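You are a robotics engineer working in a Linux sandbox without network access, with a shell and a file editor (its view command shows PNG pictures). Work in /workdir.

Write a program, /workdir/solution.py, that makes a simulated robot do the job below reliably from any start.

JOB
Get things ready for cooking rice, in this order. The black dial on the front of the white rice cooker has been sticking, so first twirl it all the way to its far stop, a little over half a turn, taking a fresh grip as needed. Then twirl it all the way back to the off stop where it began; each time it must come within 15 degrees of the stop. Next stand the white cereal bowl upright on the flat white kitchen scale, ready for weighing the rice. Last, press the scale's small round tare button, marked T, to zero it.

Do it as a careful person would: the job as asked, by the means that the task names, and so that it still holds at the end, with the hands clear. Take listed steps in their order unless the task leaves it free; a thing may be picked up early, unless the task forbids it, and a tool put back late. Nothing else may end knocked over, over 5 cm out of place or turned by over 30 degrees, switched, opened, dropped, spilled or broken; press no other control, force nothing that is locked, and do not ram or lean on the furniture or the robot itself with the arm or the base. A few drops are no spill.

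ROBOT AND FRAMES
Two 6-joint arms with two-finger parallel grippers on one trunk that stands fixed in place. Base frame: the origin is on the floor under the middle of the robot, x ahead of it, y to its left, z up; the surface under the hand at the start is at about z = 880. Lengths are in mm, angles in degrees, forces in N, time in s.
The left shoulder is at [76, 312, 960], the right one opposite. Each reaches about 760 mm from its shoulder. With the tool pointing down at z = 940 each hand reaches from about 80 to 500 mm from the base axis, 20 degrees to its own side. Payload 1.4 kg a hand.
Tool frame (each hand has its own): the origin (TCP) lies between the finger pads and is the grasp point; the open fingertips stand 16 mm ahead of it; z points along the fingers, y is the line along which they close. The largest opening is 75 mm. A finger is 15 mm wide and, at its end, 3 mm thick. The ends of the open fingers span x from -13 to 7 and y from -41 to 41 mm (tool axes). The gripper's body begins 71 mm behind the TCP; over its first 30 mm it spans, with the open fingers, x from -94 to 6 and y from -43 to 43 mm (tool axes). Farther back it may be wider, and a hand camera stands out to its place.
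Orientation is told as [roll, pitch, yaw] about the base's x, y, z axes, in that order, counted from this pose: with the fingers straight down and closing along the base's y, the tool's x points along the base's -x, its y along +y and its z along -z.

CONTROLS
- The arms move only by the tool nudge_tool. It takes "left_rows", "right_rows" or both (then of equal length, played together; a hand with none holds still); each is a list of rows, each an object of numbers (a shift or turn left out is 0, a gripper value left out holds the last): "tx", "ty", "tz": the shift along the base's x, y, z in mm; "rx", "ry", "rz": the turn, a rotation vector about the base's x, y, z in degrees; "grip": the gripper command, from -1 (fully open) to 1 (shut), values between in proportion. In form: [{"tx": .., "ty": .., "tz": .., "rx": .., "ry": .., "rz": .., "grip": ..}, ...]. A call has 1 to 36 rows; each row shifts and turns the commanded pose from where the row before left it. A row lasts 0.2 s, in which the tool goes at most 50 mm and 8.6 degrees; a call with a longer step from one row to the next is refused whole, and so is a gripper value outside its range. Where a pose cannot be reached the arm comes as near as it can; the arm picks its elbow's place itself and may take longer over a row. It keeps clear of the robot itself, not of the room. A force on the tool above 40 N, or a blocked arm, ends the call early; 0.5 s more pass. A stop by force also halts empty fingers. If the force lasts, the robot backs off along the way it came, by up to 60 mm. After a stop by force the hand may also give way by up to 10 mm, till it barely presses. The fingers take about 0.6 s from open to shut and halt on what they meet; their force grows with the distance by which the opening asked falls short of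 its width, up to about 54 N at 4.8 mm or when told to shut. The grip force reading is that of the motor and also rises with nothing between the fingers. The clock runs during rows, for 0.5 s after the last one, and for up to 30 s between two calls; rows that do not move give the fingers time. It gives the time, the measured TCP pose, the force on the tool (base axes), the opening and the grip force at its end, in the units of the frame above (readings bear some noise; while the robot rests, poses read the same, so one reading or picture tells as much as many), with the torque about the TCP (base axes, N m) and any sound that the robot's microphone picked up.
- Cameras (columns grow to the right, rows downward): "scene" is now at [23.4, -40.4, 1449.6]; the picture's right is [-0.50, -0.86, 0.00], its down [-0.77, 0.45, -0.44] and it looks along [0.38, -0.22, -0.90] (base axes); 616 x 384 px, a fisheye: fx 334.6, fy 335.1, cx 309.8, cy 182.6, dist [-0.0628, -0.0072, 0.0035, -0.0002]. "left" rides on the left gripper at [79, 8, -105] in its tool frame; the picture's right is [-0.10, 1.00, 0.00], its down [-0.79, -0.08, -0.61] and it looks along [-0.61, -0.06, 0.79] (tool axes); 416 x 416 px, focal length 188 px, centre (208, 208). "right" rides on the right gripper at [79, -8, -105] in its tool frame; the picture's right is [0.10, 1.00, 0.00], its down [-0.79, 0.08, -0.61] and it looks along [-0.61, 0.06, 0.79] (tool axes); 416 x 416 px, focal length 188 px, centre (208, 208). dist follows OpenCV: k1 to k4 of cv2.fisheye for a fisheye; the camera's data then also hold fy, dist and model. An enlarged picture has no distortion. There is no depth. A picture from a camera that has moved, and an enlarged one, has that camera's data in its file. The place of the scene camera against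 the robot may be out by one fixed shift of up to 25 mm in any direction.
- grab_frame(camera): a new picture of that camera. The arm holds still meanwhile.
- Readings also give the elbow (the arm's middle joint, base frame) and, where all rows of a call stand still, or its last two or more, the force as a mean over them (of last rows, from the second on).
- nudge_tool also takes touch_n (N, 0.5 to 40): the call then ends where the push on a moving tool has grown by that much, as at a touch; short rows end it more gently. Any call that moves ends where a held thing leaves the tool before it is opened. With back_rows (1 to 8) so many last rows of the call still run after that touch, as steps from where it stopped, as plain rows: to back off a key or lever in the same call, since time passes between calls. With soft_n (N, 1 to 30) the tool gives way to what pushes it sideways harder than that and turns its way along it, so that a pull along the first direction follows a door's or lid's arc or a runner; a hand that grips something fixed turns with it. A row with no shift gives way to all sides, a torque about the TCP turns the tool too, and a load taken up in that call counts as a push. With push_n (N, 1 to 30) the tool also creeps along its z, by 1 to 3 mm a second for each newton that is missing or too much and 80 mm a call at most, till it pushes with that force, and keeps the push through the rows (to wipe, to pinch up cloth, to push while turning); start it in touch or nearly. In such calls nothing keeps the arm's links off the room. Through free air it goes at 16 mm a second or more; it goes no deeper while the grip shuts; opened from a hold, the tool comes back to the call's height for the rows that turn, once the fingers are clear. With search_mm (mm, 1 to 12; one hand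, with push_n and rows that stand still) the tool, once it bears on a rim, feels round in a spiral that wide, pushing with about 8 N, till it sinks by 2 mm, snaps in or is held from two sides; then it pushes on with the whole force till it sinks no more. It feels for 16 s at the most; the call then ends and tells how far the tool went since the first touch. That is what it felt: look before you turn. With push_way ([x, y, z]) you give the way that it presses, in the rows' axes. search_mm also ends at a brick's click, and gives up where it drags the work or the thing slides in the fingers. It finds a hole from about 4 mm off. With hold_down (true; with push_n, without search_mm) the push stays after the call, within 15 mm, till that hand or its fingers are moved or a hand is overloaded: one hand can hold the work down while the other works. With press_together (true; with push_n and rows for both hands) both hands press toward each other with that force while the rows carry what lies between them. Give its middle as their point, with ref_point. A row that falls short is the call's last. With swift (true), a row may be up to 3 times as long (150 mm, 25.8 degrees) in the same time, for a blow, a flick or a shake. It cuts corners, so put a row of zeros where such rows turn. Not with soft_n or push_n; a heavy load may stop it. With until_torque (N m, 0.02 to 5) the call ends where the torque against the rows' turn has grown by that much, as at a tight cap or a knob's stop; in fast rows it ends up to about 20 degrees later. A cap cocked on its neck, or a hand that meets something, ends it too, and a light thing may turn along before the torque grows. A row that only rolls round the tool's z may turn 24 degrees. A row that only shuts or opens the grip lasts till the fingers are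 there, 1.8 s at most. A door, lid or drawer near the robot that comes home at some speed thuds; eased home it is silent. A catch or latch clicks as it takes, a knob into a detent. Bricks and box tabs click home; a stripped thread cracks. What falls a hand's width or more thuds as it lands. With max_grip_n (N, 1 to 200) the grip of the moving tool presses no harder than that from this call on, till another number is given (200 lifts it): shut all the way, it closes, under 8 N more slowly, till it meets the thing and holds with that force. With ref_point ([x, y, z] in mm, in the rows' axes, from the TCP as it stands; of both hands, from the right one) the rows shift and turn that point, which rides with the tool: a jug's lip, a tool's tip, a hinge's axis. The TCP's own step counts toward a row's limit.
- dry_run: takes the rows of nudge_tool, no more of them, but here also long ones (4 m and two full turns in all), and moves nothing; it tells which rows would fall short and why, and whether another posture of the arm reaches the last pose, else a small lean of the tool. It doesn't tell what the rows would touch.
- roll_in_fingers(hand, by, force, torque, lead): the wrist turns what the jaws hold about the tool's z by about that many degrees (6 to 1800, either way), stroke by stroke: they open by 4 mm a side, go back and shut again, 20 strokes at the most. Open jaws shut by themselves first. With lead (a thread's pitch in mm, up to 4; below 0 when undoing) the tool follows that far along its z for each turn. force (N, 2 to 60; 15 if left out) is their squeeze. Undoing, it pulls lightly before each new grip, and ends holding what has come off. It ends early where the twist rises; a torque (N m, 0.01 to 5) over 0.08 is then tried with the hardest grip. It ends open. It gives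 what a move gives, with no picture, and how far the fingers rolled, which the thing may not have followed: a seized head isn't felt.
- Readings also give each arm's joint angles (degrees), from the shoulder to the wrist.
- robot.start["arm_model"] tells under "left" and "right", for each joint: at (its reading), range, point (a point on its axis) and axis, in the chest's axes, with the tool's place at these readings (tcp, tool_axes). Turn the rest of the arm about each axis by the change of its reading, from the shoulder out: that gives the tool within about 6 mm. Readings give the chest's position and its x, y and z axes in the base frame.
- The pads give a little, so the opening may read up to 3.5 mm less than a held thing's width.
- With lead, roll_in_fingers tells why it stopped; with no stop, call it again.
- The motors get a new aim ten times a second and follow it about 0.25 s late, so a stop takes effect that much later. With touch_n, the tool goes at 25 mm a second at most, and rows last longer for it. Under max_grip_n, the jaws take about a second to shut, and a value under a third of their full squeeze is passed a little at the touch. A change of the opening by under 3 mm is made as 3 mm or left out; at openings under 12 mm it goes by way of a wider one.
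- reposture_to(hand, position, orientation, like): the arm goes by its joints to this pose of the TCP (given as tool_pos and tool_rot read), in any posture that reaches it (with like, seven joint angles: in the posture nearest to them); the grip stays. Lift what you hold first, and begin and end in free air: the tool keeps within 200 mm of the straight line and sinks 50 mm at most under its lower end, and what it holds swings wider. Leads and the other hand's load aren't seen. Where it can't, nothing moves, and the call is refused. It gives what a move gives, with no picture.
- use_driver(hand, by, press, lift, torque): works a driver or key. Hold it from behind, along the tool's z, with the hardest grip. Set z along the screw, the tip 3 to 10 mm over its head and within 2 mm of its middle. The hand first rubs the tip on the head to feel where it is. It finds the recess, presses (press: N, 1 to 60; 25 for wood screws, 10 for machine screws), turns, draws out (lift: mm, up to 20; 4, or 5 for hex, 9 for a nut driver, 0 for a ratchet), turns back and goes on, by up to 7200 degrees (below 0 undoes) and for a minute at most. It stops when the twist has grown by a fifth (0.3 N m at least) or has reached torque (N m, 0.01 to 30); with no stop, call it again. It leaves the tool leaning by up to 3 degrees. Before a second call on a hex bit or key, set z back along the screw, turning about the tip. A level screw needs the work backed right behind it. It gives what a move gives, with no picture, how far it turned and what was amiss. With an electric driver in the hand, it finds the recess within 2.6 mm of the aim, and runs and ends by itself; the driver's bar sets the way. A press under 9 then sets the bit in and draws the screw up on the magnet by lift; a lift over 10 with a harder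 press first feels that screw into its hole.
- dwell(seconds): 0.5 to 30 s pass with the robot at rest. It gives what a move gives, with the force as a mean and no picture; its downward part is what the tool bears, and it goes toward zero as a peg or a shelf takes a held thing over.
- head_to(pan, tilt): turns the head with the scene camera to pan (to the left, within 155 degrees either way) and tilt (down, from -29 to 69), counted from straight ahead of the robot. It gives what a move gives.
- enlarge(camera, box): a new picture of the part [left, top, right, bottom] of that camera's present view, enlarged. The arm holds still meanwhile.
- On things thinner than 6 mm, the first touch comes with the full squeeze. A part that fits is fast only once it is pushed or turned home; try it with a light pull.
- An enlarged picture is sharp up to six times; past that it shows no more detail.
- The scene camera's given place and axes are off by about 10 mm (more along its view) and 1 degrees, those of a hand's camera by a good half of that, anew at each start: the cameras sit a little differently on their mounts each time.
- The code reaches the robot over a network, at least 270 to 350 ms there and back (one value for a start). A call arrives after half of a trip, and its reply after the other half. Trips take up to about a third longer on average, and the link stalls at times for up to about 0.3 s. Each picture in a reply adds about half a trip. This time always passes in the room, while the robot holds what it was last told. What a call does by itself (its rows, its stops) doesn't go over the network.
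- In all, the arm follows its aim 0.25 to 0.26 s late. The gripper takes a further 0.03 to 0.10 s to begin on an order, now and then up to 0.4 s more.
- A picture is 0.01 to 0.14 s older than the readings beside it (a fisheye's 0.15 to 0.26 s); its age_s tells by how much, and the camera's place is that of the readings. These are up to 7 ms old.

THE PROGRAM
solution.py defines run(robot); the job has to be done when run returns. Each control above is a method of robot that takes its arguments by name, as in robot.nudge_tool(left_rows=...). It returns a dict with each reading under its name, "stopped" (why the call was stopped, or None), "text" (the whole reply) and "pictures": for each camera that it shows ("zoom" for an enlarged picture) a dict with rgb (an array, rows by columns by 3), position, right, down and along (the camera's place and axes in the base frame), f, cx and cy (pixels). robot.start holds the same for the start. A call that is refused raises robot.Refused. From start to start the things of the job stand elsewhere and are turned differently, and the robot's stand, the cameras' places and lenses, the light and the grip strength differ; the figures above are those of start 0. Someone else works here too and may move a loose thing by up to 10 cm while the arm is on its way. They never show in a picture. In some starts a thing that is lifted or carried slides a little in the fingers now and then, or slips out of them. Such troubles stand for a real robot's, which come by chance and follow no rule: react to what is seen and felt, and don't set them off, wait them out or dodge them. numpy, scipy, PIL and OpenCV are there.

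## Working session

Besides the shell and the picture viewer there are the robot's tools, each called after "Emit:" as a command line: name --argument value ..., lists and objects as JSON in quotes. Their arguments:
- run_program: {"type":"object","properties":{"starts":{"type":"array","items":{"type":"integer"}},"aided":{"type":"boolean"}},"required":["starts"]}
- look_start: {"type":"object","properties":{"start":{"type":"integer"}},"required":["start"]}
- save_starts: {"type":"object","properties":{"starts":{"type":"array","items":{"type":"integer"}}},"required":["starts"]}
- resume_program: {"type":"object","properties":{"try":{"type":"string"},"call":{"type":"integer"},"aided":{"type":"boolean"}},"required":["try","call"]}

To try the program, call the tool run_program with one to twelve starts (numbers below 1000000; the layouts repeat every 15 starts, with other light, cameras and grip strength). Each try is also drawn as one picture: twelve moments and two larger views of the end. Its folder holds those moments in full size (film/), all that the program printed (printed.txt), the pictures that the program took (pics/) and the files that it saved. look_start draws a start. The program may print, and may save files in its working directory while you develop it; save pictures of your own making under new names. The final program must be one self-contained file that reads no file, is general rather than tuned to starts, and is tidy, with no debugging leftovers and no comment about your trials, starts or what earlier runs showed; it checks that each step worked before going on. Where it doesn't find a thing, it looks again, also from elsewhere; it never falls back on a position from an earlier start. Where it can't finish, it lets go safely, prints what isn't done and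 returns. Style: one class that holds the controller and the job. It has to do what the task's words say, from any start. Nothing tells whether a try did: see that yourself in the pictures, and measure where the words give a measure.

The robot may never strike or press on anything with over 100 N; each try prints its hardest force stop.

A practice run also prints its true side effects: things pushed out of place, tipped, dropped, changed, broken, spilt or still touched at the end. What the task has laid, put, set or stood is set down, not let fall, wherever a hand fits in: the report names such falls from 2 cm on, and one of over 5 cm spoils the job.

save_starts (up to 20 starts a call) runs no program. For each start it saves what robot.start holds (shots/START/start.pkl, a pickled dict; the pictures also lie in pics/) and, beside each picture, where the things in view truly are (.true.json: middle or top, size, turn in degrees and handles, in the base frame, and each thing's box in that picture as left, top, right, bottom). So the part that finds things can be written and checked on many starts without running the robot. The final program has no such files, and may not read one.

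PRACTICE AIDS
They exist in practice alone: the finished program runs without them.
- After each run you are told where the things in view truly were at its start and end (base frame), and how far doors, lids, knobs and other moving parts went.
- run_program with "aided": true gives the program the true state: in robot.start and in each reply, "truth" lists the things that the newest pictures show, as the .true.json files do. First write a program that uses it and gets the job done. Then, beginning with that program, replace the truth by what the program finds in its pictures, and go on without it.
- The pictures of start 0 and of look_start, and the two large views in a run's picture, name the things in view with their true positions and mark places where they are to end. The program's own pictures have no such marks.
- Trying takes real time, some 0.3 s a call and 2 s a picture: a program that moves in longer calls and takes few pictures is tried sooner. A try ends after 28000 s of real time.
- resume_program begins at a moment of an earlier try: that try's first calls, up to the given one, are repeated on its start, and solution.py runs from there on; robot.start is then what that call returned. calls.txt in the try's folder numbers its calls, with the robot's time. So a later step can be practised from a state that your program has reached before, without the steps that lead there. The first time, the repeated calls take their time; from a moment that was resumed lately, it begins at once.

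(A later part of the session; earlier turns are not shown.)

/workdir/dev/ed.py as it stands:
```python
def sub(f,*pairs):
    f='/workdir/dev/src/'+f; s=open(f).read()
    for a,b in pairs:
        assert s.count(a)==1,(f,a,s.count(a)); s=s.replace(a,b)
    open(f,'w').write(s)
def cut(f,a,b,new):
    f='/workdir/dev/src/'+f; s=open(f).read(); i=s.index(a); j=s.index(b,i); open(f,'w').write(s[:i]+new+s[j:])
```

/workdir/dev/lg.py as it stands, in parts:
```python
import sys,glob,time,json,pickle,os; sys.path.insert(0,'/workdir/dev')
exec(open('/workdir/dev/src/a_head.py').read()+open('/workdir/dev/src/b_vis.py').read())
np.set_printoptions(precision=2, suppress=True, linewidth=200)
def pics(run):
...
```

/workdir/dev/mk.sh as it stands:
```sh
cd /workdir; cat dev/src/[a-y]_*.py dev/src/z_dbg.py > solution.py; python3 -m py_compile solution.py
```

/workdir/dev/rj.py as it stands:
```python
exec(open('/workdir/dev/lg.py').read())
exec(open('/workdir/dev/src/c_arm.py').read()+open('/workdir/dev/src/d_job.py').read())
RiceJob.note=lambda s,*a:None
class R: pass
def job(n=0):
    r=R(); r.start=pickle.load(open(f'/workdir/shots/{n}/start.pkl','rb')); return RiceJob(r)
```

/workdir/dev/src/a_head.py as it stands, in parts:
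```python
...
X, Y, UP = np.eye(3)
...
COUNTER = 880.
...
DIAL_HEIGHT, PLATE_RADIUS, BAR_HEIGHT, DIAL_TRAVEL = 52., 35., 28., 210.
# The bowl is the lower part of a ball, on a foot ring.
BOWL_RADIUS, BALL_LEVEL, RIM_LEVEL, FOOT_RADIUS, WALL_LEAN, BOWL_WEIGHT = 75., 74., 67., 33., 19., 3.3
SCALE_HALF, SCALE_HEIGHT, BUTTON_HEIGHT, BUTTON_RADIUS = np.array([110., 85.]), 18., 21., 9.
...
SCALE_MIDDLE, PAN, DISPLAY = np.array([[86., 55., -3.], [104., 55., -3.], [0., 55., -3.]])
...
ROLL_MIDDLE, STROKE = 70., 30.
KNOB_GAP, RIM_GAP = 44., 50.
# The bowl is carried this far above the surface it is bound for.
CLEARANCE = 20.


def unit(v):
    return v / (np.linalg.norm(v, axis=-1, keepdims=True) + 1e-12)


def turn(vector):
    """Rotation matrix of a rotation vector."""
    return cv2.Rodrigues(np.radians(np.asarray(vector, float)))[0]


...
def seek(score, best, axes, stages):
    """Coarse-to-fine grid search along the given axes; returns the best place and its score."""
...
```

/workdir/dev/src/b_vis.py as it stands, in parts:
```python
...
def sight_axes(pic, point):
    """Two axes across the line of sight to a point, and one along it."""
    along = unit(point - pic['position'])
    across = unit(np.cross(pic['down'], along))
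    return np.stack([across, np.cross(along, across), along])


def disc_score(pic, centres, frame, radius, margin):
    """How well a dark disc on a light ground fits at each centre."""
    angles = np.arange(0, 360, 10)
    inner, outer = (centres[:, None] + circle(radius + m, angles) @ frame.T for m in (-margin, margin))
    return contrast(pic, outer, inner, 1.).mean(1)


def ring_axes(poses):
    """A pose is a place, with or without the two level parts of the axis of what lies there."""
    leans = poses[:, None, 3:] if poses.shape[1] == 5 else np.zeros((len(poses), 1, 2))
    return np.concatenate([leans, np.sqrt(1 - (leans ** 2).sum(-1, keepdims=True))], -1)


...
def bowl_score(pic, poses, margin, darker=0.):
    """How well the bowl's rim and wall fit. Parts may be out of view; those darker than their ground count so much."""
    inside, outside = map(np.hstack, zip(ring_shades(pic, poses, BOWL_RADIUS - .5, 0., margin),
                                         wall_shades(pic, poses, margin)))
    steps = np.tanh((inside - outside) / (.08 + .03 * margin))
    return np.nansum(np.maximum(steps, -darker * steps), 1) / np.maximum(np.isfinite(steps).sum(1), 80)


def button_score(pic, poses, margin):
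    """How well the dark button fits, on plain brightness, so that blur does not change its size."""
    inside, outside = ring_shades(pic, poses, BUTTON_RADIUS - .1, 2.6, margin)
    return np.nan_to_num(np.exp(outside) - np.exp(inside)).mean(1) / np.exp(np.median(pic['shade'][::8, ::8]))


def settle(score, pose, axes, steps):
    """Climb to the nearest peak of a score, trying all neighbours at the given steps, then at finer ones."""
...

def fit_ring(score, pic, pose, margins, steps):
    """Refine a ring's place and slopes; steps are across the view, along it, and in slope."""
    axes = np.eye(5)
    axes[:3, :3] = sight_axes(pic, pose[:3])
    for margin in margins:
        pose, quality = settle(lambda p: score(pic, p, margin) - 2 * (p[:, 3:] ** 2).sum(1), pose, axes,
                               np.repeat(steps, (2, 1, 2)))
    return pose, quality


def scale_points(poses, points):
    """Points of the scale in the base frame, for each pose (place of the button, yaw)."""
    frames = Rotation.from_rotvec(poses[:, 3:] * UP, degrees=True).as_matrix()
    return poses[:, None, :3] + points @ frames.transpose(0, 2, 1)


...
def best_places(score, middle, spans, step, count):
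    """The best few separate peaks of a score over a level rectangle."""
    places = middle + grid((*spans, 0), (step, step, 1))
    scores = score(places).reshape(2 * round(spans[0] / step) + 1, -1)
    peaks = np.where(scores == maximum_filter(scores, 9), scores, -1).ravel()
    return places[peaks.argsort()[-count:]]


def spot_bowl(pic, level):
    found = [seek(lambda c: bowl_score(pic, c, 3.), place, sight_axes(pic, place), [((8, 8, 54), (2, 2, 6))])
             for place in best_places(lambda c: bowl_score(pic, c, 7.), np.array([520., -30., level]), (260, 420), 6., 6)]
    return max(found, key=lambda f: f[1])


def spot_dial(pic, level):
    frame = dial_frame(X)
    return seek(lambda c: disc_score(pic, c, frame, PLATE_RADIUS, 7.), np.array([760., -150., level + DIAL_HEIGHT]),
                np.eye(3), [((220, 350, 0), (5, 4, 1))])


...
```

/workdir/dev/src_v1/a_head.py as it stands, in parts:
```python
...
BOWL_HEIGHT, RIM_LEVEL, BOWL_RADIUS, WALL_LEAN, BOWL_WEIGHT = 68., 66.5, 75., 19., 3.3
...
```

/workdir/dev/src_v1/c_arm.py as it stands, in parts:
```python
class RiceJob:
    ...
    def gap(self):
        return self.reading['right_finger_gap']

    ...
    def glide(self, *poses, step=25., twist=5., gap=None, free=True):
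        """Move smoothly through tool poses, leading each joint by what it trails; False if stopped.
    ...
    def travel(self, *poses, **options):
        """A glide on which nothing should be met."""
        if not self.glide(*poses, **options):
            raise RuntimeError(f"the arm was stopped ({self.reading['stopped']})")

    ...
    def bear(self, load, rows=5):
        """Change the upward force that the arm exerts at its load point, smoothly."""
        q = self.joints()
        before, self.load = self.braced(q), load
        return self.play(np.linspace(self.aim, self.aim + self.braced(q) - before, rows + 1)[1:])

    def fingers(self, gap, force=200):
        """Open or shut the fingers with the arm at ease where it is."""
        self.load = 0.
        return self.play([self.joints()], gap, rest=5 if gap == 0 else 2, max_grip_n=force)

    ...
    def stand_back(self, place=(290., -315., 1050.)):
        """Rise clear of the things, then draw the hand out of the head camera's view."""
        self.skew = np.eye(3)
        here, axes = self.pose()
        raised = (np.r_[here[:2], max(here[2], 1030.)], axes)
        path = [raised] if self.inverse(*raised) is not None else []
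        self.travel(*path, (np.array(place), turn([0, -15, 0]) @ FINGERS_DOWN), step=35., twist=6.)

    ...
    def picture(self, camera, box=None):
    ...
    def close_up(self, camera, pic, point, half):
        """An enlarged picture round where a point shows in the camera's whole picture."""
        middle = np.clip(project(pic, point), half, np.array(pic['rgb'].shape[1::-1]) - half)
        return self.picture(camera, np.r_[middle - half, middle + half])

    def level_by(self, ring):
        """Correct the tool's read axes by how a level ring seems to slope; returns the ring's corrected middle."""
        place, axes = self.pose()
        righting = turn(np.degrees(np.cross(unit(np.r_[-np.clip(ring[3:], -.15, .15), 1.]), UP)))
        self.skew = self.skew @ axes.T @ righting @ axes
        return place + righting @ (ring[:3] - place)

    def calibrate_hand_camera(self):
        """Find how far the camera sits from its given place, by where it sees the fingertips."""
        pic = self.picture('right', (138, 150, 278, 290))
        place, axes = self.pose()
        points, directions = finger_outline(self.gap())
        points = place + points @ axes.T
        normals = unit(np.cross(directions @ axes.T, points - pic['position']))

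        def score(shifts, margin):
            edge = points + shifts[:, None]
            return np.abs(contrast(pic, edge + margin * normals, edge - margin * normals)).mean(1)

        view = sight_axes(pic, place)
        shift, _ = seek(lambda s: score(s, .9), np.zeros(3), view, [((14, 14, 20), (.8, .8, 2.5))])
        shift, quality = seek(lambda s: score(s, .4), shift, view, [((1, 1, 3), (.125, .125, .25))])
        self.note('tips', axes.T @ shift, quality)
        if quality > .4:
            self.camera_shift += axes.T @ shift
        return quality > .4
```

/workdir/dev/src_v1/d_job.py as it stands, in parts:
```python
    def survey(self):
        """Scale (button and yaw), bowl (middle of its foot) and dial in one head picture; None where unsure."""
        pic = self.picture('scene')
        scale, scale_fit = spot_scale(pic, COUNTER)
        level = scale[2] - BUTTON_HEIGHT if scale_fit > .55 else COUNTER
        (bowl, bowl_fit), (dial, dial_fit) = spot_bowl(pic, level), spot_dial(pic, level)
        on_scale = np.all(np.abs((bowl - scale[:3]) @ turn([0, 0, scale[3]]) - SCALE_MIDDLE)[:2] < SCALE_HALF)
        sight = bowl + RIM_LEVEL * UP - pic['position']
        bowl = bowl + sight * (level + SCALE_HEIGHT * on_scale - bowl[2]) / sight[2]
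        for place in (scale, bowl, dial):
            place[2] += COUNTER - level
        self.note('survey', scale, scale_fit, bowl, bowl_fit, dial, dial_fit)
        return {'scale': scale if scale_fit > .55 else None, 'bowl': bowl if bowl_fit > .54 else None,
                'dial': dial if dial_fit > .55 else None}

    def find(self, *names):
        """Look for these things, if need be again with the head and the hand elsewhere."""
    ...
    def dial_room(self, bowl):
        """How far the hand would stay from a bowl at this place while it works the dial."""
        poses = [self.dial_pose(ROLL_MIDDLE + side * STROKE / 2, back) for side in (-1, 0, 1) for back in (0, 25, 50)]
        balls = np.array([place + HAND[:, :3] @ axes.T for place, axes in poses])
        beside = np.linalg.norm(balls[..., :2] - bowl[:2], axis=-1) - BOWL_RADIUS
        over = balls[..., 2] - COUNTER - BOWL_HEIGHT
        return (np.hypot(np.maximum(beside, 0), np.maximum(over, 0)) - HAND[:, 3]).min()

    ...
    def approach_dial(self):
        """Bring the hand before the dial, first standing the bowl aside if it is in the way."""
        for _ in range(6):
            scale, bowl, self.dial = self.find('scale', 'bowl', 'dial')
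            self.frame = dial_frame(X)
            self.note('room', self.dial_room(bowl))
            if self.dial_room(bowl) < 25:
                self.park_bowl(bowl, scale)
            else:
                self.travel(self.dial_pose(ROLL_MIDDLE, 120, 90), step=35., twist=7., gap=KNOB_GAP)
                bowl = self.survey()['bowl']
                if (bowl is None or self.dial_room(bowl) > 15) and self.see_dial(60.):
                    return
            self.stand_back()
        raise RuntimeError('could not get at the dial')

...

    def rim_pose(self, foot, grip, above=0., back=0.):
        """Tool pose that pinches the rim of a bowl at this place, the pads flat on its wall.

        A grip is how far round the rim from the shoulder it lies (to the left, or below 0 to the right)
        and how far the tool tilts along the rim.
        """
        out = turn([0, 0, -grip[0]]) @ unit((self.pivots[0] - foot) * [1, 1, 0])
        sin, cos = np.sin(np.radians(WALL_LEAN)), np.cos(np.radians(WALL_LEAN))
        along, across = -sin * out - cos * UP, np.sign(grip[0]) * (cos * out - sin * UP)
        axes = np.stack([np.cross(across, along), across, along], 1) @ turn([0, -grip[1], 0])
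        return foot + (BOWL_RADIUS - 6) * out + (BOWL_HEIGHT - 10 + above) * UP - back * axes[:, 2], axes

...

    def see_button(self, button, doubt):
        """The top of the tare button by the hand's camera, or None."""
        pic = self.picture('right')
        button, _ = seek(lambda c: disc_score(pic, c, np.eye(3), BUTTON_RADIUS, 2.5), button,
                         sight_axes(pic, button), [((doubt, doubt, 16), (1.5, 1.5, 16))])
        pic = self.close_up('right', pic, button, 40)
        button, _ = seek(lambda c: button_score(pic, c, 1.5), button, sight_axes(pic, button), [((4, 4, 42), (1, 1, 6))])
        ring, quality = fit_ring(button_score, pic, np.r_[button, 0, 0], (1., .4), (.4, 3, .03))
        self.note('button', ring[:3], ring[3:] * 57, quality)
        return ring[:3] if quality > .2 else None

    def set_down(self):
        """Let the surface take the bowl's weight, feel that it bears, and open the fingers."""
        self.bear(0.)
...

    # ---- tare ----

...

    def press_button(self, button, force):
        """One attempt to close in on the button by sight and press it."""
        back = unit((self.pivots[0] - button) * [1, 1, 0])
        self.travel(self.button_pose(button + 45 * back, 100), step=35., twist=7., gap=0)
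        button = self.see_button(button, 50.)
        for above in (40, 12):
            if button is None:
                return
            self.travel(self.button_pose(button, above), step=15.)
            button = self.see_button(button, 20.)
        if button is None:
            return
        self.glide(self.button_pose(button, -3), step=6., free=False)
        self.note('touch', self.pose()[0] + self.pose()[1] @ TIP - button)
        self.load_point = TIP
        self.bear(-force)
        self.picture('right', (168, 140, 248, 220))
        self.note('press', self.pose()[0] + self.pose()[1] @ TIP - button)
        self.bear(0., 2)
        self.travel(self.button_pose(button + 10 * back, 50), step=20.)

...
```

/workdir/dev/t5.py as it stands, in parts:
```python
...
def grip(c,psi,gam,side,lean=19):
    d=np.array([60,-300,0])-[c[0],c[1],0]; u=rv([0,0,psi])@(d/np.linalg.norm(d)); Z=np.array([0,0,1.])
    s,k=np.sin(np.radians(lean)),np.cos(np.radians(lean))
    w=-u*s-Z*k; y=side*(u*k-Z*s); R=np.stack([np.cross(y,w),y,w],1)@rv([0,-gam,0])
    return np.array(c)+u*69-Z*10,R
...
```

```bash
cd /workdir; cat > /tmp/e.py <<'E'
exec(open('/workdir/dev/ed.py').read())
sub('a_head.py',("BOWL_RADIUS, BALL_LEVEL, RIM_LEVEL, FOOT_RADIUS, WALL_LEAN, BOWL_WEIGHT = 75., 74., 67., 33., 19., 3.3",
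 "BOWL_RADIUS, BALL_LEVEL, RIM_LEVEL, BOWL_WEIGHT = 75., 74., 67., 3.3"),
 ("# The bowl is the lower part of a ball, on a foot ring.","# The bowl is the lower part of a ball; its place is the middle of its rim."),
 ("""KNOB_GAP, RIM_GAP = 44., 50.
# The bowl is carried this far above the surface it is bound for.
CLEARANCE = 20.
""","""KNOB_GAP, RIM_GAP, FINGER_LEAN = 44., 50., 19.
# The bowl is carried this far above the surface it is bound for, and lands this far beyond where the hand aims it.
CLEARANCE, OVERRUN = 24., 14.
"""))
sub('b_vis.py',("""    return np.nansum(np.maximum(steps, -darker * steps), 1) / np.maximum(np.isfinite(steps).sum(1), 80)
""","""    fit = np.nansum(np.maximum(steps, -darker * steps), 1) / np.maximum(np.isfinite(steps).sum(1), 80)
    return fit - .5 * (poses[:, 3:] ** 2).sum(1)
"""),
("""    return np.nan_to_num(np.exp(outside) - np.exp(inside)).mean(1) / np.exp(np.median(pic['shade'][::8, ::8]))
""","""    fit = np.nan_to_num(np.exp(outside) - np.exp(inside)).mean(1) / np.exp(np.median(pic['shade'][::8, ::8]))
    return fit - 2 * (poses[:, 3:] ** 2).sum(1)
"""),
("np.sqrt(1 - (leans ** 2).sum(-1, keepdims=True))","np.sqrt(np.maximum(1 - (leans ** 2).sum(-1, keepdims=True), 0))"))
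cut('b_vis.py','def fit_ring','def scale_points','''def fit_ring(score, pic, place, margins, steps):
    """Refine a ring's place and find its lean; steps are across the view, along it, and in lean."""
    pose, axes = np.r_[place, 0, 0], np.eye(5)
    axes[:3, :3] = sight_axes(pic, place)
    for margin in margins:
        pose, quality = settle(lambda p: score(pic, p, margin), pose, axes, np.repeat(steps, (2, 1, 2)))
    return pose, quality


''')
cut('b_vis.py','def spot_bowl','def spot_dial','''def spot_bowl(pic, level):
    found = []
    middle = np.array([520., -30., level + RIM_LEVEL + 6])
    for place in best_places(lambda c: bowl_score(pic, c, 7.), middle, (260, 420), 6., 6):
        place, _ = seek(lambda c: bowl_score(pic, c, 3.), place, sight_axes(pic, place), [((8, 8, 54), (2, 2, 6))])
        found.append(fit_ring(bowl_score, pic, place, (4., 2.6), (2, 6, .05)))
    pose, quality = max(found, key=lambda pair: pair[1])
    return pose[:3], quality


''')
cut('c_arm.py','    def level_by','    def calibrate_hand','''    def level_by(self, ring):
        """Correct the tool's read axes by how a level ring seems to lean; returns the ring's corrected pose."""
        place, axes = self.pose()
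        righting = turn(np.degrees(np.cross(np.r_[ring[3:], 1.], UP)))
        self.skew = self.skew @ axes.T @ righting @ axes
        return np.r_[place + righting @ (ring[:3] - place), 0, 0]

''')
sub('d_job.py',("bowl (middle of its foot) and dial","bowl and dial"),
("""        sight = bowl + RIM_LEVEL * UP - pic['position']
        bowl = bowl + sight * (level + SCALE_HEIGHT * on_scale - bowl[2]) / sight[2]
""","""        sight = bowl - pic['position']
        bowl = bowl + sight * (level + SCALE_HEIGHT * on_scale + RIM_LEVEL - bowl[2]) / sight[2]
"""),("bowl_fit > .54","bowl_fit > .57"),("balls[..., 2] - COUNTER - BOWL_HEIGHT","balls[..., 2] - COUNTER - RIM_LEVEL"),
("self.dial_room(bowl) < 25","self.dial_room(bowl) < 40"),("self.dial_room(bowl) > 15","self.dial_room(bowl) > 30"))
cut('d_job.py','    def rim_pose','    # ---- tare ----','''    def rim_pose(self, bowl, grip, above=0., back=0.):
        """Tool pose that pinches the rim of a bowl at this place (which may come with a lean).

        A grip is how far round the rim from the shoulder it lies (to the left, or below 0 to the right)
        and how far the tool tilts along the rim.
        """
        out = turn([0, 0, -grip[0]]) @ unit((self.pivots[0] - bowl[:3]) * [1, 1, 0])
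        sin, cos = np.sin(np.radians(FINGER_LEAN)), np.cos(np.radians(FINGER_LEAN))
        along, across = -sin * out - cos * UP, np.sign(grip[0]) * (cos * out - sin * UP)
        axes = np.stack([np.cross(across, along), across, along], 1) @ turn([0, -grip[1], 0])
        depth = 9 + BOWL_RADIUS * ring_axes(bowl[None])[0, 0] @ out
        return bowl[:3] + (BOWL_RADIUS - 4) * out + (above - depth) * UP - back * axes[:, 2], axes

    def lookout_pose(self, bowl, grip):
        """Tool pose from which the hand's camera sees the whole bowl."""
        axes = self.rim_pose(bowl, grip)[1]
        return bowl - 17 * UP - axes @ [35., 0., 120.], axes

    def short_of(self, goal, distance=OVERRUN):
        return goal + distance * unit((self.pivots[0] - goal) * [1, 1, 0])

    def plan_grips(self, bowl, goal, sides):
        """The comfort and the grips for lifting and setting down: of one side and tilt, as upright as may be."""
        def best(side, tilt, poses):
            grips = [(side * round_rim, tilt) for round_rim in (45, 30, 15)]
            return max(((min(14, *map(self.comfort, poses(grip))), grip) for grip in grips), key=lambda pair: pair[0])

        plans, aim = [], self.short_of(goal)
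        for side in sides:
            for tilt in (35, 42, 50, 25, 56):
                lift = best(side, tilt, lambda g: (self.lookout_pose(bowl, g), self.rim_pose(bowl, g, CLEARANCE)))
                drop = best(side, tilt, lambda g: (self.rim_pose(aim, g), self.rim_pose(aim, g, CLEARANCE)))
                plans.append((min(lift[0], drop[0]), lift[1], drop[1]))
        plan = max(plans, key=lambda plan: plan[0])
        self.note('plan', bowl, goal, float(plan[0]), plan[1:])
        return plan

    def grasp_bowl(self, bowl, grip):
        """Close in on the bowl by sight and pinch its rim; returns its place as the hand saw it, or None."""
        def score(pic, poses, margin):
            return bowl_score(pic, poses, margin, darker=.6)

        self.travel(self.lookout_pose(bowl, grip), step=35., twist=7., gap=RIM_GAP)
        pic = self.picture('right')
        bowl, _ = seek(lambda c: bowl_score(pic, c, 6., darker=.3), bowl, np.eye(3), [((50, 50, 15), (5, 5, 5))])
        bowl, quality = fit_ring(score, pic, bowl, (6., 3., 1.2), (2, 3, .04))
        self.note('bowl', bowl[:3], bowl[3:] * 57, quality)
        if quality < .55:
            return None
        if np.hypot(*bowl[3:]) < .13:
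            bowl = self.level_by(bowl)
        self.travel(self.rim_pose(bowl, grip, 15, 60), step=20.)
        pic = self.picture('right')
        seen, quality = seek(lambda c: score(pic, c, 1.6), bowl, np.eye(5)[:3],
                             [((12, 12, 9), (1.5, 1.5, 1.5)), ((2, 2, 2), (.5, .5, .5))])
        self.note('rim', seen, seen - bowl, quality)
        if quality < .55:
            return None
        pinch = self.rim_pose(seen, grip)
        self.travel(self.rim_pose(seen, grip, 0, 35), pinch, step=12.)
        if np.linalg.norm(self.pose()[0] - pinch[0]) > 5:
            self.travel(pinch, step=8., free=False)
        if self.pose()[0][2] - pinch[0][2] > 8:
            return None
        self.fingers(0)
        self.load_point = pinch[1].T @ (seen[:3] - 37 * UP - pinch[0])
        return seen[:3] if self.holding() else None

    def holding(self):
        return .8 < self.gap() < 25 and self.reading['right_grasp_force'] > 8

    def carry(self, bowl, grip, above, **options):
        """Bring the held bowl this high over a place; a narrow gap tells that it has slid down to the fingertips."""
        pose = self.rim_pose(bowl, grip, above + (15 if self.gap() < 6.5 else 0))
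        return self.glide(pose, **options) and self.holding()

    def set_down(self):
        """Let the surface take the bowl's weight, feel that it bears, and open the fingers."""
        self.bear(0.)
        for _ in range(6):
            place, axes = self.pose()
            self.glide((place - 12 * UP, axes), step=5., free=False)
            self.note('sank', place[2] - self.pose()[0][2])
            if place[2] - self.pose()[0][2] < 5:
                break
        self.fingers(RIM_GAP)

    def let_go(self):
        """Open the fingers and draw them up off the rim."""
        if self.holding():
            self.set_down()
        elif self.gap() < RIM_GAP - 5:
            self.fingers(RIM_GAP)
        place, axes = self.pose()
        self.travel((place + 15 * UP - 55 * axes[:, 2], axes), step=15.)

    def move_bowl(self, bowl, goal, lift, drop):
        """One attempt to take the bowl, low over the counter, to another place."""
        seen = self.grasp_bowl(bowl, lift)
        if seen is not None:
            # The head and the hand disagree a little about places; by more only if the bowl has been moved.
            shift = seen - bowl if np.linalg.norm(seen - bowl) < 50 else np.zeros(3)
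            aim = self.short_of(goal + shift)
            for _ in range(12):
                if self.comfort(self.rim_pose(aim, drop, CLEARANCE + 15)) < -12:
                    aim = self.short_of(aim, 3.)
            self.bear(BOWL_WEIGHT, 3)
            if (self.carry(seen, lift, CLEARANCE + max(aim[2] - seen[2], 0), step=10.)
                    and self.carry(aim, drop, CLEARANCE, step=15.)):
                self.carry(aim, drop, -2., step=6., free=False)
        self.let_go()

    def park_bowl(self, bowl, scale):
        """Stand the bowl on the counter beside the scale, as far as may be from the work at the dial."""
        beside = SCALE_MIDDLE - (SCALE_HALF[1] + BOWL_RADIUS + 20) * Y
        spots = scale_points(scale[None], beside + np.linspace(15 - SCALE_HALF[0], 0, 7)[:, None] * X)[0]
        spot = np.r_[max(spots, key=self.dial_room)[:2], COUNTER + RIM_LEVEL]
        self.move_bowl(bowl, spot, *self.plan_grips(bowl, spot, (1, -1))[1:])

    def bowl_on_scale(self):
        for attempt in range(9):
            scale, bowl = self.find('scale', 'bowl')
            goal = scale_points(scale[None], PAN[None])[0, 0] + RIM_LEVEL * UP
            self.note('off pan', bowl - goal)
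            if np.linalg.norm((bowl - goal)[:2]) < 22 + attempt:
                return
            if attempt < 8:
                comfort, lift, drop = self.plan_grips(bowl, goal, (1,))
                if comfort < 3 and np.linalg.norm(bowl - goal) > 280:
                    self.park_bowl(bowl, scale)
                else:
                    self.move_bowl(bowl, goal, lift, drop)
                self.stand_back()
        raise RuntimeError('the bowl is not on the middle of the scale')

''')
sub('d_job.py',('''    def press_button(''','''    def see_button(self, button, doubt):
        """The top of the tare button by the hand's camera, or None."""
        pic = self.picture('right')
        button, _ = seek(lambda c: disc_score(pic, c, np.eye(3), BUTTON_RADIUS, 2.5), button,
                         sight_axes(pic, button), [((doubt, doubt, 16), (1.5, 1.5, 16))])
        pic = self.close_up('right', pic, button, 40)
        button, _ = seek(lambda c: button_score(pic, c, 1.5), button,
                         sight_axes(pic, button), [((4, 4, 42), (1, 1, 6))])
        ring, quality = fit_ring(button_score, pic, button, (1., .4), (.4, 3, .03))
        self.note('button', ring[:3], ring[3:] * 57, quality)
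        return ring[:3] if quality > .35 else None

    def press_button('''))
E
python3 /tmp/e.py; sh dev/mk.sh
cat > /tmp/s.py <<'E'
exec(open('/workdir/dev/rj.py').read())
import re
def score(pic, poses, margin): return bowl_score(pic, poses, margin, darker=.6)
for run in ('013_start1','013_start6','014_start4','014_start7','014_start8','014_start10'):
    P=pics(run)
    for l in open(f'/workdir/runs/{run}/log.txt'):
        m=re.match(r'#(\d+) plan \[([^\]]*)\]',l)
        if m: foot=np.array(m[2].split(),float)
        m=re.match(r'#(\d+) bowl ',l)
        if m and int(m[1]) not in (166,173,180):
            pic=P[int(m[1])]
            b,_=seek(lambda c: bowl_score(pic, c, 6., darker=.3), foot+67*UP, np.eye(3), [((50, 50, 15), (5, 5, 5))])
            b,q=fit_ring(score, pic, b, (6., 3., 1.2), (2, 3, .04))
            k=int(m[1])+2; pic=P[k]
            s,q2=seek(lambda c: score(pic,c,1.6),np.r_[b[:3],0,0],np.eye(5)[:3],[((12, 12, 9), (1.5, 1.5, 1.5)), ((2, 2, 2), (.5, .5, .5))])
            w,q3=seek(lambda c: score(pic,c,1.6),np.r_[b[:3]+[25,-20,0],0,0],np.eye(5)[:3],[((12, 12, 9), (1.5, 1.5, 1.5))])
            print(run,m[1],b[:3]-67*UP,b[3:]*57,'%.2f'%q,(s-b)[:3],'%.2f wrong %.2f'%(q2,q3))
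J=job(); t=time.time()
print('park map (comfort, side, tilt)')
for x in range(350,701,50):
    print(x,' '.join('%4.0f%s%d'%(max(p[0],-99),'L' if p[1][0]>0 else 'R',p[1][1]) for y in range(-380,-20,50) for p in [J.plan_grips(np.array([x,y,947.]),np.array([435,-90,947.]),(1,-1))]))
print((time.time()-t)/64)
E
python3 /tmp/s.py
```

```text
013_start1 7 [ 524.44 -186.48  893.78] [-2.28 -2.28] 0.98 [-3.5  0.5  2.5] 0.88 wrong 0.51
013_start1 140 [434.86 -87.23 894.55] [-1.14 -1.71] 0.86 [-3.  1.  1.] 0.79 wrong 0.33
013_start6 7 [ 563.95 -173.    871.29] [ 2.85 -1.14] 0.99 [ 1.5 -1.5  6. ] 0.36 wrong 0.34
013_start6 116 [ 497.72 -123.41  867.1 ] [3.99 0.  ] 0.86 [ 0.  -4.5  2. ] 0.72 wrong 0.60
014_start4 7 [ 551.58 -143.35  876.72] [-0.57  1.71] 0.94 [-1.  -0.5  1. ] 0.93 wrong 0.45
014_start4 121 [429.82 -80.02 877.45] [1.14 1.14] 0.86 [0.5 1.  2. ] 0.83 wrong 0.36
014_start4 140 [573.62 115.3  897.76] [0.   1.14] 0.81 [-0.5  1.   1. ] 0.78 wrong 0.44
014_start7 7 [ 563.55 -147.02  885.92] [-2.85  1.14] 0.93 [-3.5  3.  -0.5] 0.94 wrong 0.45
014_start7 133 [ 486.36 -108.26  888.81] [-3.42  1.71] 0.85 [-5.5  0.5  0.5] 0.76 wrong 0.47
014_start7 152 [613.98 126.87 909.21] [-3.99 -0.57] 0.80 [-1.5 -4.  10. ] 0.56 wrong 0.38
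014_start7 159 [614.28 127.35 908.49] [-3.99 -0.57] 0.81 [-3.5  2.   7. ] 0.73 wrong 0.38
014_start8 108 [ 446.98 -278.25  885.06] [-2.28 -1.71] 0.97 [-0.5 -7.5 -3.5] 0.95 wrong 0.63
014_start8 124 [ 471.79 -136.73  887.14] [-4.56 -2.85] 0.69 [ -7. -14.   8.] 0.65 wrong 0.53
014_start10 7 [ 539.84 -238.45  878.03] [ 0.57 -1.71] 0.99 [-0.5 -5.  -1. ] 0.97 wrong 0.56
014_start10 127 [419.61 -83.62 879.54] [ 3.42 -1.14] 0.86 [ 2.  -4.5  0.5] 0.86 wrong 0.40
park map (comfort, side, tilt)
350    4R42   11R35   14L25   14L25   14L25   14L35   14L35   14L35
400    7R50   14R42   14L25   14L35   14L35   14L35   14L35   14L35
450    6R50   14R42   14L25   14L35   14L35   14L35   14L35   14L35
500    6R56   14R42   14L25   14L35   14L35   14L35   14L35   14L35
550    5R56   14R42   14L25   14L35   14L35   14L35   14L35   14L35
600    4R56   10R42   14R42   14L35   14L35   14L35   14L42   14L42
650  -10R56    9R56   14R50   14L42   14L42   14L42   14L50   14L50
700  -11R56    3R56   13R56   14R50   14L50   14L56   14L56    6R56
0.20997796207666397
```

```bash
cd /workdir; cat > /tmp/e.py <<'E'
exec(open('/workdir/dev/ed.py').read())
sub('d_job.py',("""        seen, quality = seek(lambda c: score(pic, c, 1.6), bowl, np.eye(5)[:3],
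                             [((12, 12, 9), (1.5, 1.5, 1.5)), ((2, 2, 2), (.5, .5, .5))])
        self.note('rim', seen, seen - bowl, quality)
        if quality < .55:
            return None
""","""        seen, again = seek(lambda c: score(pic, c, 1.6), bowl, np.eye(5)[:3],
                           [((24, 24, 10), (2, 2, 2)), ((3, 3, 3), (.5, .5, .5))])
        self.note('rim', seen, seen - bowl, again)
        if again < max(.55, quality - .2) or np.linalg.norm(seen - bowl) > 20:
            return None
"""))
E
python3 /tmp/e.py; sh dev/mk.sh
```

```text
(no output)
```

Emit:
run_program --starts '[4,7,12,13,14,23]'

```text
start 4: the program ran to its end; ended at 302 s after 156 calls; force stops 0; side effects: none; picture: runs/015_start4/film.png
truly, at the start (base frame, mm): rice cooker heat dial middle [743.0, -250.0, 932.0], turned to 210.0 degrees (shut 210.0, open 0.0); cereal bowl middle [551.0, -143.0, 914.0], turned -122.0 degrees; kitchen scale pan top [548.0, 90.0, 898.0], turned -90.0 degrees; kitchen scale tare button middle [444.0, 35.0, 899.0], slid to -0.0 (shut 0.0, open 2.0); potato middle [430.0, 530.0, 906.0], turned -90.0 degrees; peeled garlic clove middle [430.0, 649.0, 885.0], turned -90.0 degrees; tomato middle [429.0, 749.0, 906.0]; rice cooker lid middle [873.0, -250.0, 1095.0], turned -90.0 degrees; rice cooker middle [873.0, -250.0, 975.0], turned -90.0 degrees; kitchen scale middle [530.0, 90.0, 889.0], turned -90.0 degrees; tomato middle [430.0, 851.0, 906.0]
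truly, at the end (base frame, mm): rice cooker heat dial middle [743.0, -250.0, 932.0], turned to 210.0 degrees (shut 210.0, open 0.0); cereal bowl middle [549.0, 83.0, 932.0], turned -97.0 degrees; kitchen scale pan top [548.0, 90.0, 898.0], turned -90.0 degrees; kitchen scale tare button middle [444.0, 35.0, 899.0], slid to -0.0 (shut 0.0, open 2.0); potato middle [430.0, 530.0, 906.0], turned -90.0 degrees; peeled garlic clove middle [430.0, 649.0, 885.0], turned -90.0 degrees; tomato middle [429.0, 749.0, 906.0]; tomato middle [430.0, 851.0, 906.0]
truly, parts that move: rice cooker heat dial turns from 210 (shut) to 0 (open) degrees: 210 at the start, -0 to 210 on the way, 210 at the end; kitchen scale tare button slides from 0 (shut) to 2 (open) mm: -0 at the start, -0 to 2 on the way, -0 at the end; dial turns from 0 (shut) to 355 (open) degrees: 0 at the start, 0 to 0 on the way, 0 at the end
The job is done.

start 7: the program ran to its end; ended at 160 s after 98 calls; force stops 0; side effects: none; picture: runs/015_start7/film.png
truly, at the start (base frame, mm): rice cooker heat dial middle [793.0, -250.0, 932.0], turned to 210.0 degrees (shut 210.0, open 0.0); cereal bowl middle [560.0, -153.0, 914.0], turned 33.0 degrees; kitchen scale pan top [598.0, 90.0, 898.0], turned -90.0 degrees; kitchen scale tare button middle [494.0, 35.0, 899.0], slid to -0.0 (shut 0.0, open 2.0); potato middle [480.0, 530.0, 906.0], turned -90.0 degrees; kitchen scale middle [580.0, 90.0, 889.0], turned -90.0 degrees; pot cupboard left door middle [378.0, 356.0, 457.0], turned to 0.0 degrees (shut 0.0, open 105.0)
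truly, at the end (base frame, mm): rice cooker heat dial middle [793.0, -250.0, 932.0], turned to 42.6 degrees (shut 210.0, open 0.0); cereal bowl middle [487.0, -93.0, 914.0], turned 51.0 degrees; kitchen scale pan top [598.0, 90.0, 898.0], turned -90.0 degrees; kitchen scale tare button middle [494.0, 35.0, 899.0], slid to -0.0 (shut 0.0, open 2.0); potato middle [480.0, 530.0, 906.0], turned -90.0 degrees; kitchen scale middle [580.0, 90.0, 889.0], turned -90.0 degrees; pot cupboard left door middle [378.0, 356.0, 457.0], turned to 0.0 degrees (shut 0.0, open 105.0)
truly, parts that move: rice cooker heat dial turns from 210 (shut) to 0 (open) degrees: 210 at the start, 42.6 to 210 on the way, 42.6 at the end; kitchen scale tare button slides from 0 (shut) to 2 (open) mm: -0 at the start, -0 to -0 on the way, -0 at the end; pot cupboard left door turns from 0 (shut) to 105 (open) degrees: 0 at the start, 0 to 0 on the way, 0 at the end
Stopped: could not line up with the dial. Not done: turning the dial to its far stop, turning the dial back to off, standing the bowl on the scale, pressing tare.

start 12: the program ran to its end; ended at 306 s after 161 calls; force stops 0; side effects: none; picture: runs/015_start12/film.png
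truly, at the start (base frame, mm): rice cooker heat dial middle [743.0, -250.0, 932.0], turned to 210.0 degrees (shut 210.0, open 0.0); cereal bowl middle [532.0, -160.0, 914.0], turned 96.0 degrees; kitchen scale pan top [548.0, 90.0, 898.0], turned -90.0 degrees; kitchen scale tare button middle [444.0, 35.0, 899.0], slid to -0.0 (shut 0.0, open 2.0); potato middle [430.0, 530.0, 906.0], turned -90.0 degrees; peeled garlic clove middle [430.0, 649.0, 885.0], turned -90.0 degrees; tomato middle [429.0, 749.0, 906.0]; rice cooker lid middle [873.0, -250.0, 1095.0], turned -90.0 degrees; rice cooker middle [873.0, -250.0, 975.0], turned -90.0 degrees; kitchen scale middle [530.0, 90.0, 889.0], turned -90.0 degrees; tomato middle [430.0, 851.0, 906.0]
truly, at the end (base frame, mm): rice cooker heat dial middle [743.0, -250.0, 932.0], turned to 210.0 degrees (shut 210.0, open 0.0); cereal bowl middle [551.0, 86.0, 932.0], turned 131.0 degrees; kitchen scale pan top [548.0, 90.0, 898.0], turned -90.0 degrees; kitchen scale tare button middle [444.0, 35.0, 899.0], slid to -0.0 (shut 0.0, open 2.0); potato middle [430.0, 530.0, 906.0], turned -90.0 degrees; peeled garlic clove middle [430.0, 649.0, 885.0], turned -90.0 degrees; tomato middle [429.0, 749.0, 906.0]; tomato middle [430.0, 851.0, 906.0]
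truly, parts that move: rice cooker heat dial turns from 210 (shut) to 0 (open) degrees: 210 at the start, -0 to 210 on the way, 210 at the end; kitchen scale tare button slides from 0 (shut) to 2 (open) mm: -0 at the start, -0 to 2 on the way, -0 at the end; dial turns from 0 (shut) to 355 (open) degrees: 0 at the start, 0 to 0 on the way, 0 at the end
The job is done.

start 13: the program ran to its end; ended at 294 s after 160 calls; force stops 0; side effects: none; picture: runs/015_start13/film.png
truly, at the start (base frame, mm): rice cooker heat dial middle [743.0, -250.0, 932.0], turned to 210.0 degrees (shut 210.0, open 0.0); cereal bowl middle [557.0, -227.0, 914.0], turned -122.0 degrees; kitchen scale pan top [548.0, 90.0, 898.0], turned -90.0 degrees; kitchen scale tare button middle [444.0, 35.0, 899.0], slid to -0.0 (shut 0.0, open 2.0); potato middle [430.0, 530.0, 906.0], turned -90.0 degrees; tomato middle [429.0, 749.0, 906.0]; rice cooker lid middle [873.0, -250.0, 1095.0], turned -90.0 degrees; rice cooker middle [873.0, -250.0, 975.0], turned -90.0 degrees; kitchen scale middle [530.0, 90.0, 889.0], turned -90.0 degrees
truly, at the end (base frame, mm): rice cooker heat dial middle [743.0, -250.0, 932.0], turned to 210.0 degrees (shut 210.0, open 0.0); cereal bowl middle [554.0, 80.0, 932.0], turned -99.0 degrees; kitchen scale pan top [548.0, 90.0, 898.0], turned -90.0 degrees; kitchen scale tare button middle [444.0, 35.0, 899.0], slid to -0.0 (shut 0.0, open 2.0); potato middle [430.0, 530.0, 906.0], turned -90.0 degrees; tomato middle [429.0, 749.0, 906.0]
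truly, parts that move: rice cooker heat dial turns from 210 (shut) to 0 (open) degrees: 210 at the start, -0 to 210 on the way, 210 at the end; kitchen scale tare button slides from 0 (shut) to 2 (open) mm: -0 at the start, -0 to 2 on the way, -0 at the end; dial turns from 0 (shut) to 355 (open) degrees: 0 at the start, 0 to 0 on the way, 0 at the end
The job is done.

start 14: the program ran to its end; ended at 306 s after 162 calls; force stops 0; side effects: none; picture: runs/015_start14/film.png
truly, at the start (base frame, mm): rice cooker heat dial middle [743.0, -250.0, 932.0], turned to 210.0 degrees (shut 210.0, open 0.0); cereal bowl middle [542.0, -177.0, 914.0], turned 147.0 degrees; kitchen scale pan top [548.0, 90.0, 898.0], turned -90.0 degrees; kitchen scale tare button middle [444.0, 35.0, 899.0], slid to -0.0 (shut 0.0, open 2.0); potato middle [430.0, 530.0, 906.0], turned -90.0 degrees; kitchen scale middle [530.0, 90.0, 889.0], turned -90.0 degrees; rice cooker lid middle [873.0, -250.0, 1095.0], turned -90.0 degrees; rice cooker middle [873.0, -250.0, 975.0], turned -90.0 degrees; peeled garlic clove middle [430.0, 649.0, 885.0], turned -90.0 degrees
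truly, at the end (base frame, mm): rice cooker heat dial middle [743.0, -250.0, 932.0], turned to 210.0 degrees (shut 210.0, open 0.0); cereal bowl middle [546.0, 82.0, 932.0], turned -176.0 degrees; kitchen scale pan top [548.0, 90.0, 898.0], turned -90.0 degrees; kitchen scale tare button middle [444.0, 35.0, 899.0], slid to -0.0 (shut 0.0, open 2.0); potato middle [430.0, 530.0, 906.0], turned -90.0 degrees; kitchen scale middle [530.0, 90.0, 889.0], turned -90.0 degrees; peeled garlic clove middle [430.0, 649.0, 885.0], turned -90.0 degrees
truly, parts that move: rice cooker heat dial turns from 210 (shut) to 0 (open) degrees: 210 at the start, -0 to 210 on the way, 210 at the end; kitchen scale tare button slides from 0 (shut) to 2 (open) mm: -0 at the start, -0 to 2 on the way, -0 at the end; dial turns from 0 (shut) to 355 (open) degrees: 0 at the start, 0 to 0 on the way, 0 at the end
The job is done.

start 23: the program ran to its end; ended at 346 s after 182 calls; force stops 0; side effects: none; picture: runs/015_start23/film.png
truly, at the start (base frame, mm): rice cooker heat dial middle [793.0, -300.0, 932.0], turned to 210.0 degrees (shut 210.0, open 0.0); cereal bowl middle [453.0, -285.0, 914.0], turned 104.0 degrees; kitchen scale pan top [598.0, 40.0, 898.0], turned -90.0 degrees; kitchen scale tare button middle [494.0, -15.0, 899.0], slid to -0.0 (shut 0.0, open 2.0); potato middle [480.0, 480.0, 906.0], turned -90.0 degrees; kitchen scale middle [580.0, 40.0, 889.0], turned -90.0 degrees; peeled garlic clove middle [480.0, 599.0, 885.0], turned -90.0 degrees; rice cooker lid middle [923.0, -300.0, 1095.0], turned -90.0 degrees; rice cooker middle [923.0, -300.0, 975.0], turned -90.0 degrees
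truly, at the end (base frame, mm): rice cooker heat dial middle [793.0, -300.0, 932.0], turned to 210.0 degrees (shut 210.0, open 0.0); cereal bowl middle [590.0, 32.0, 932.0], turned 128.0 degrees; kitchen scale pan top [598.0, 40.0, 898.0], turned -90.0 degrees; kitchen scale tare button middle [494.0, -15.0, 899.0], slid to -0.0 (shut 0.0, open 2.0); potato middle [480.0, 480.0, 906.0], turned -90.0 degrees; kitchen scale middle [580.0, 40.0, 889.0], turned -90.0 degrees; peeled garlic clove middle [480.0, 599.0, 885.0], turned -90.0 degrees
truly, parts that move: rice cooker heat dial turns from 210 (shut) to 0 (open) degrees: 210 at the start, -0 to 210 on the way, 210 at the end; kitchen scale tare button slides from 0 (shut) to 2 (open) mm: -0 at the start, -0 to 2 on the way, -0 at the end; dial turns from 0 (shut) to 355 (open) degrees: 0 at the start, 0 to 0 on the way, 0 at the end
The job is done.
```

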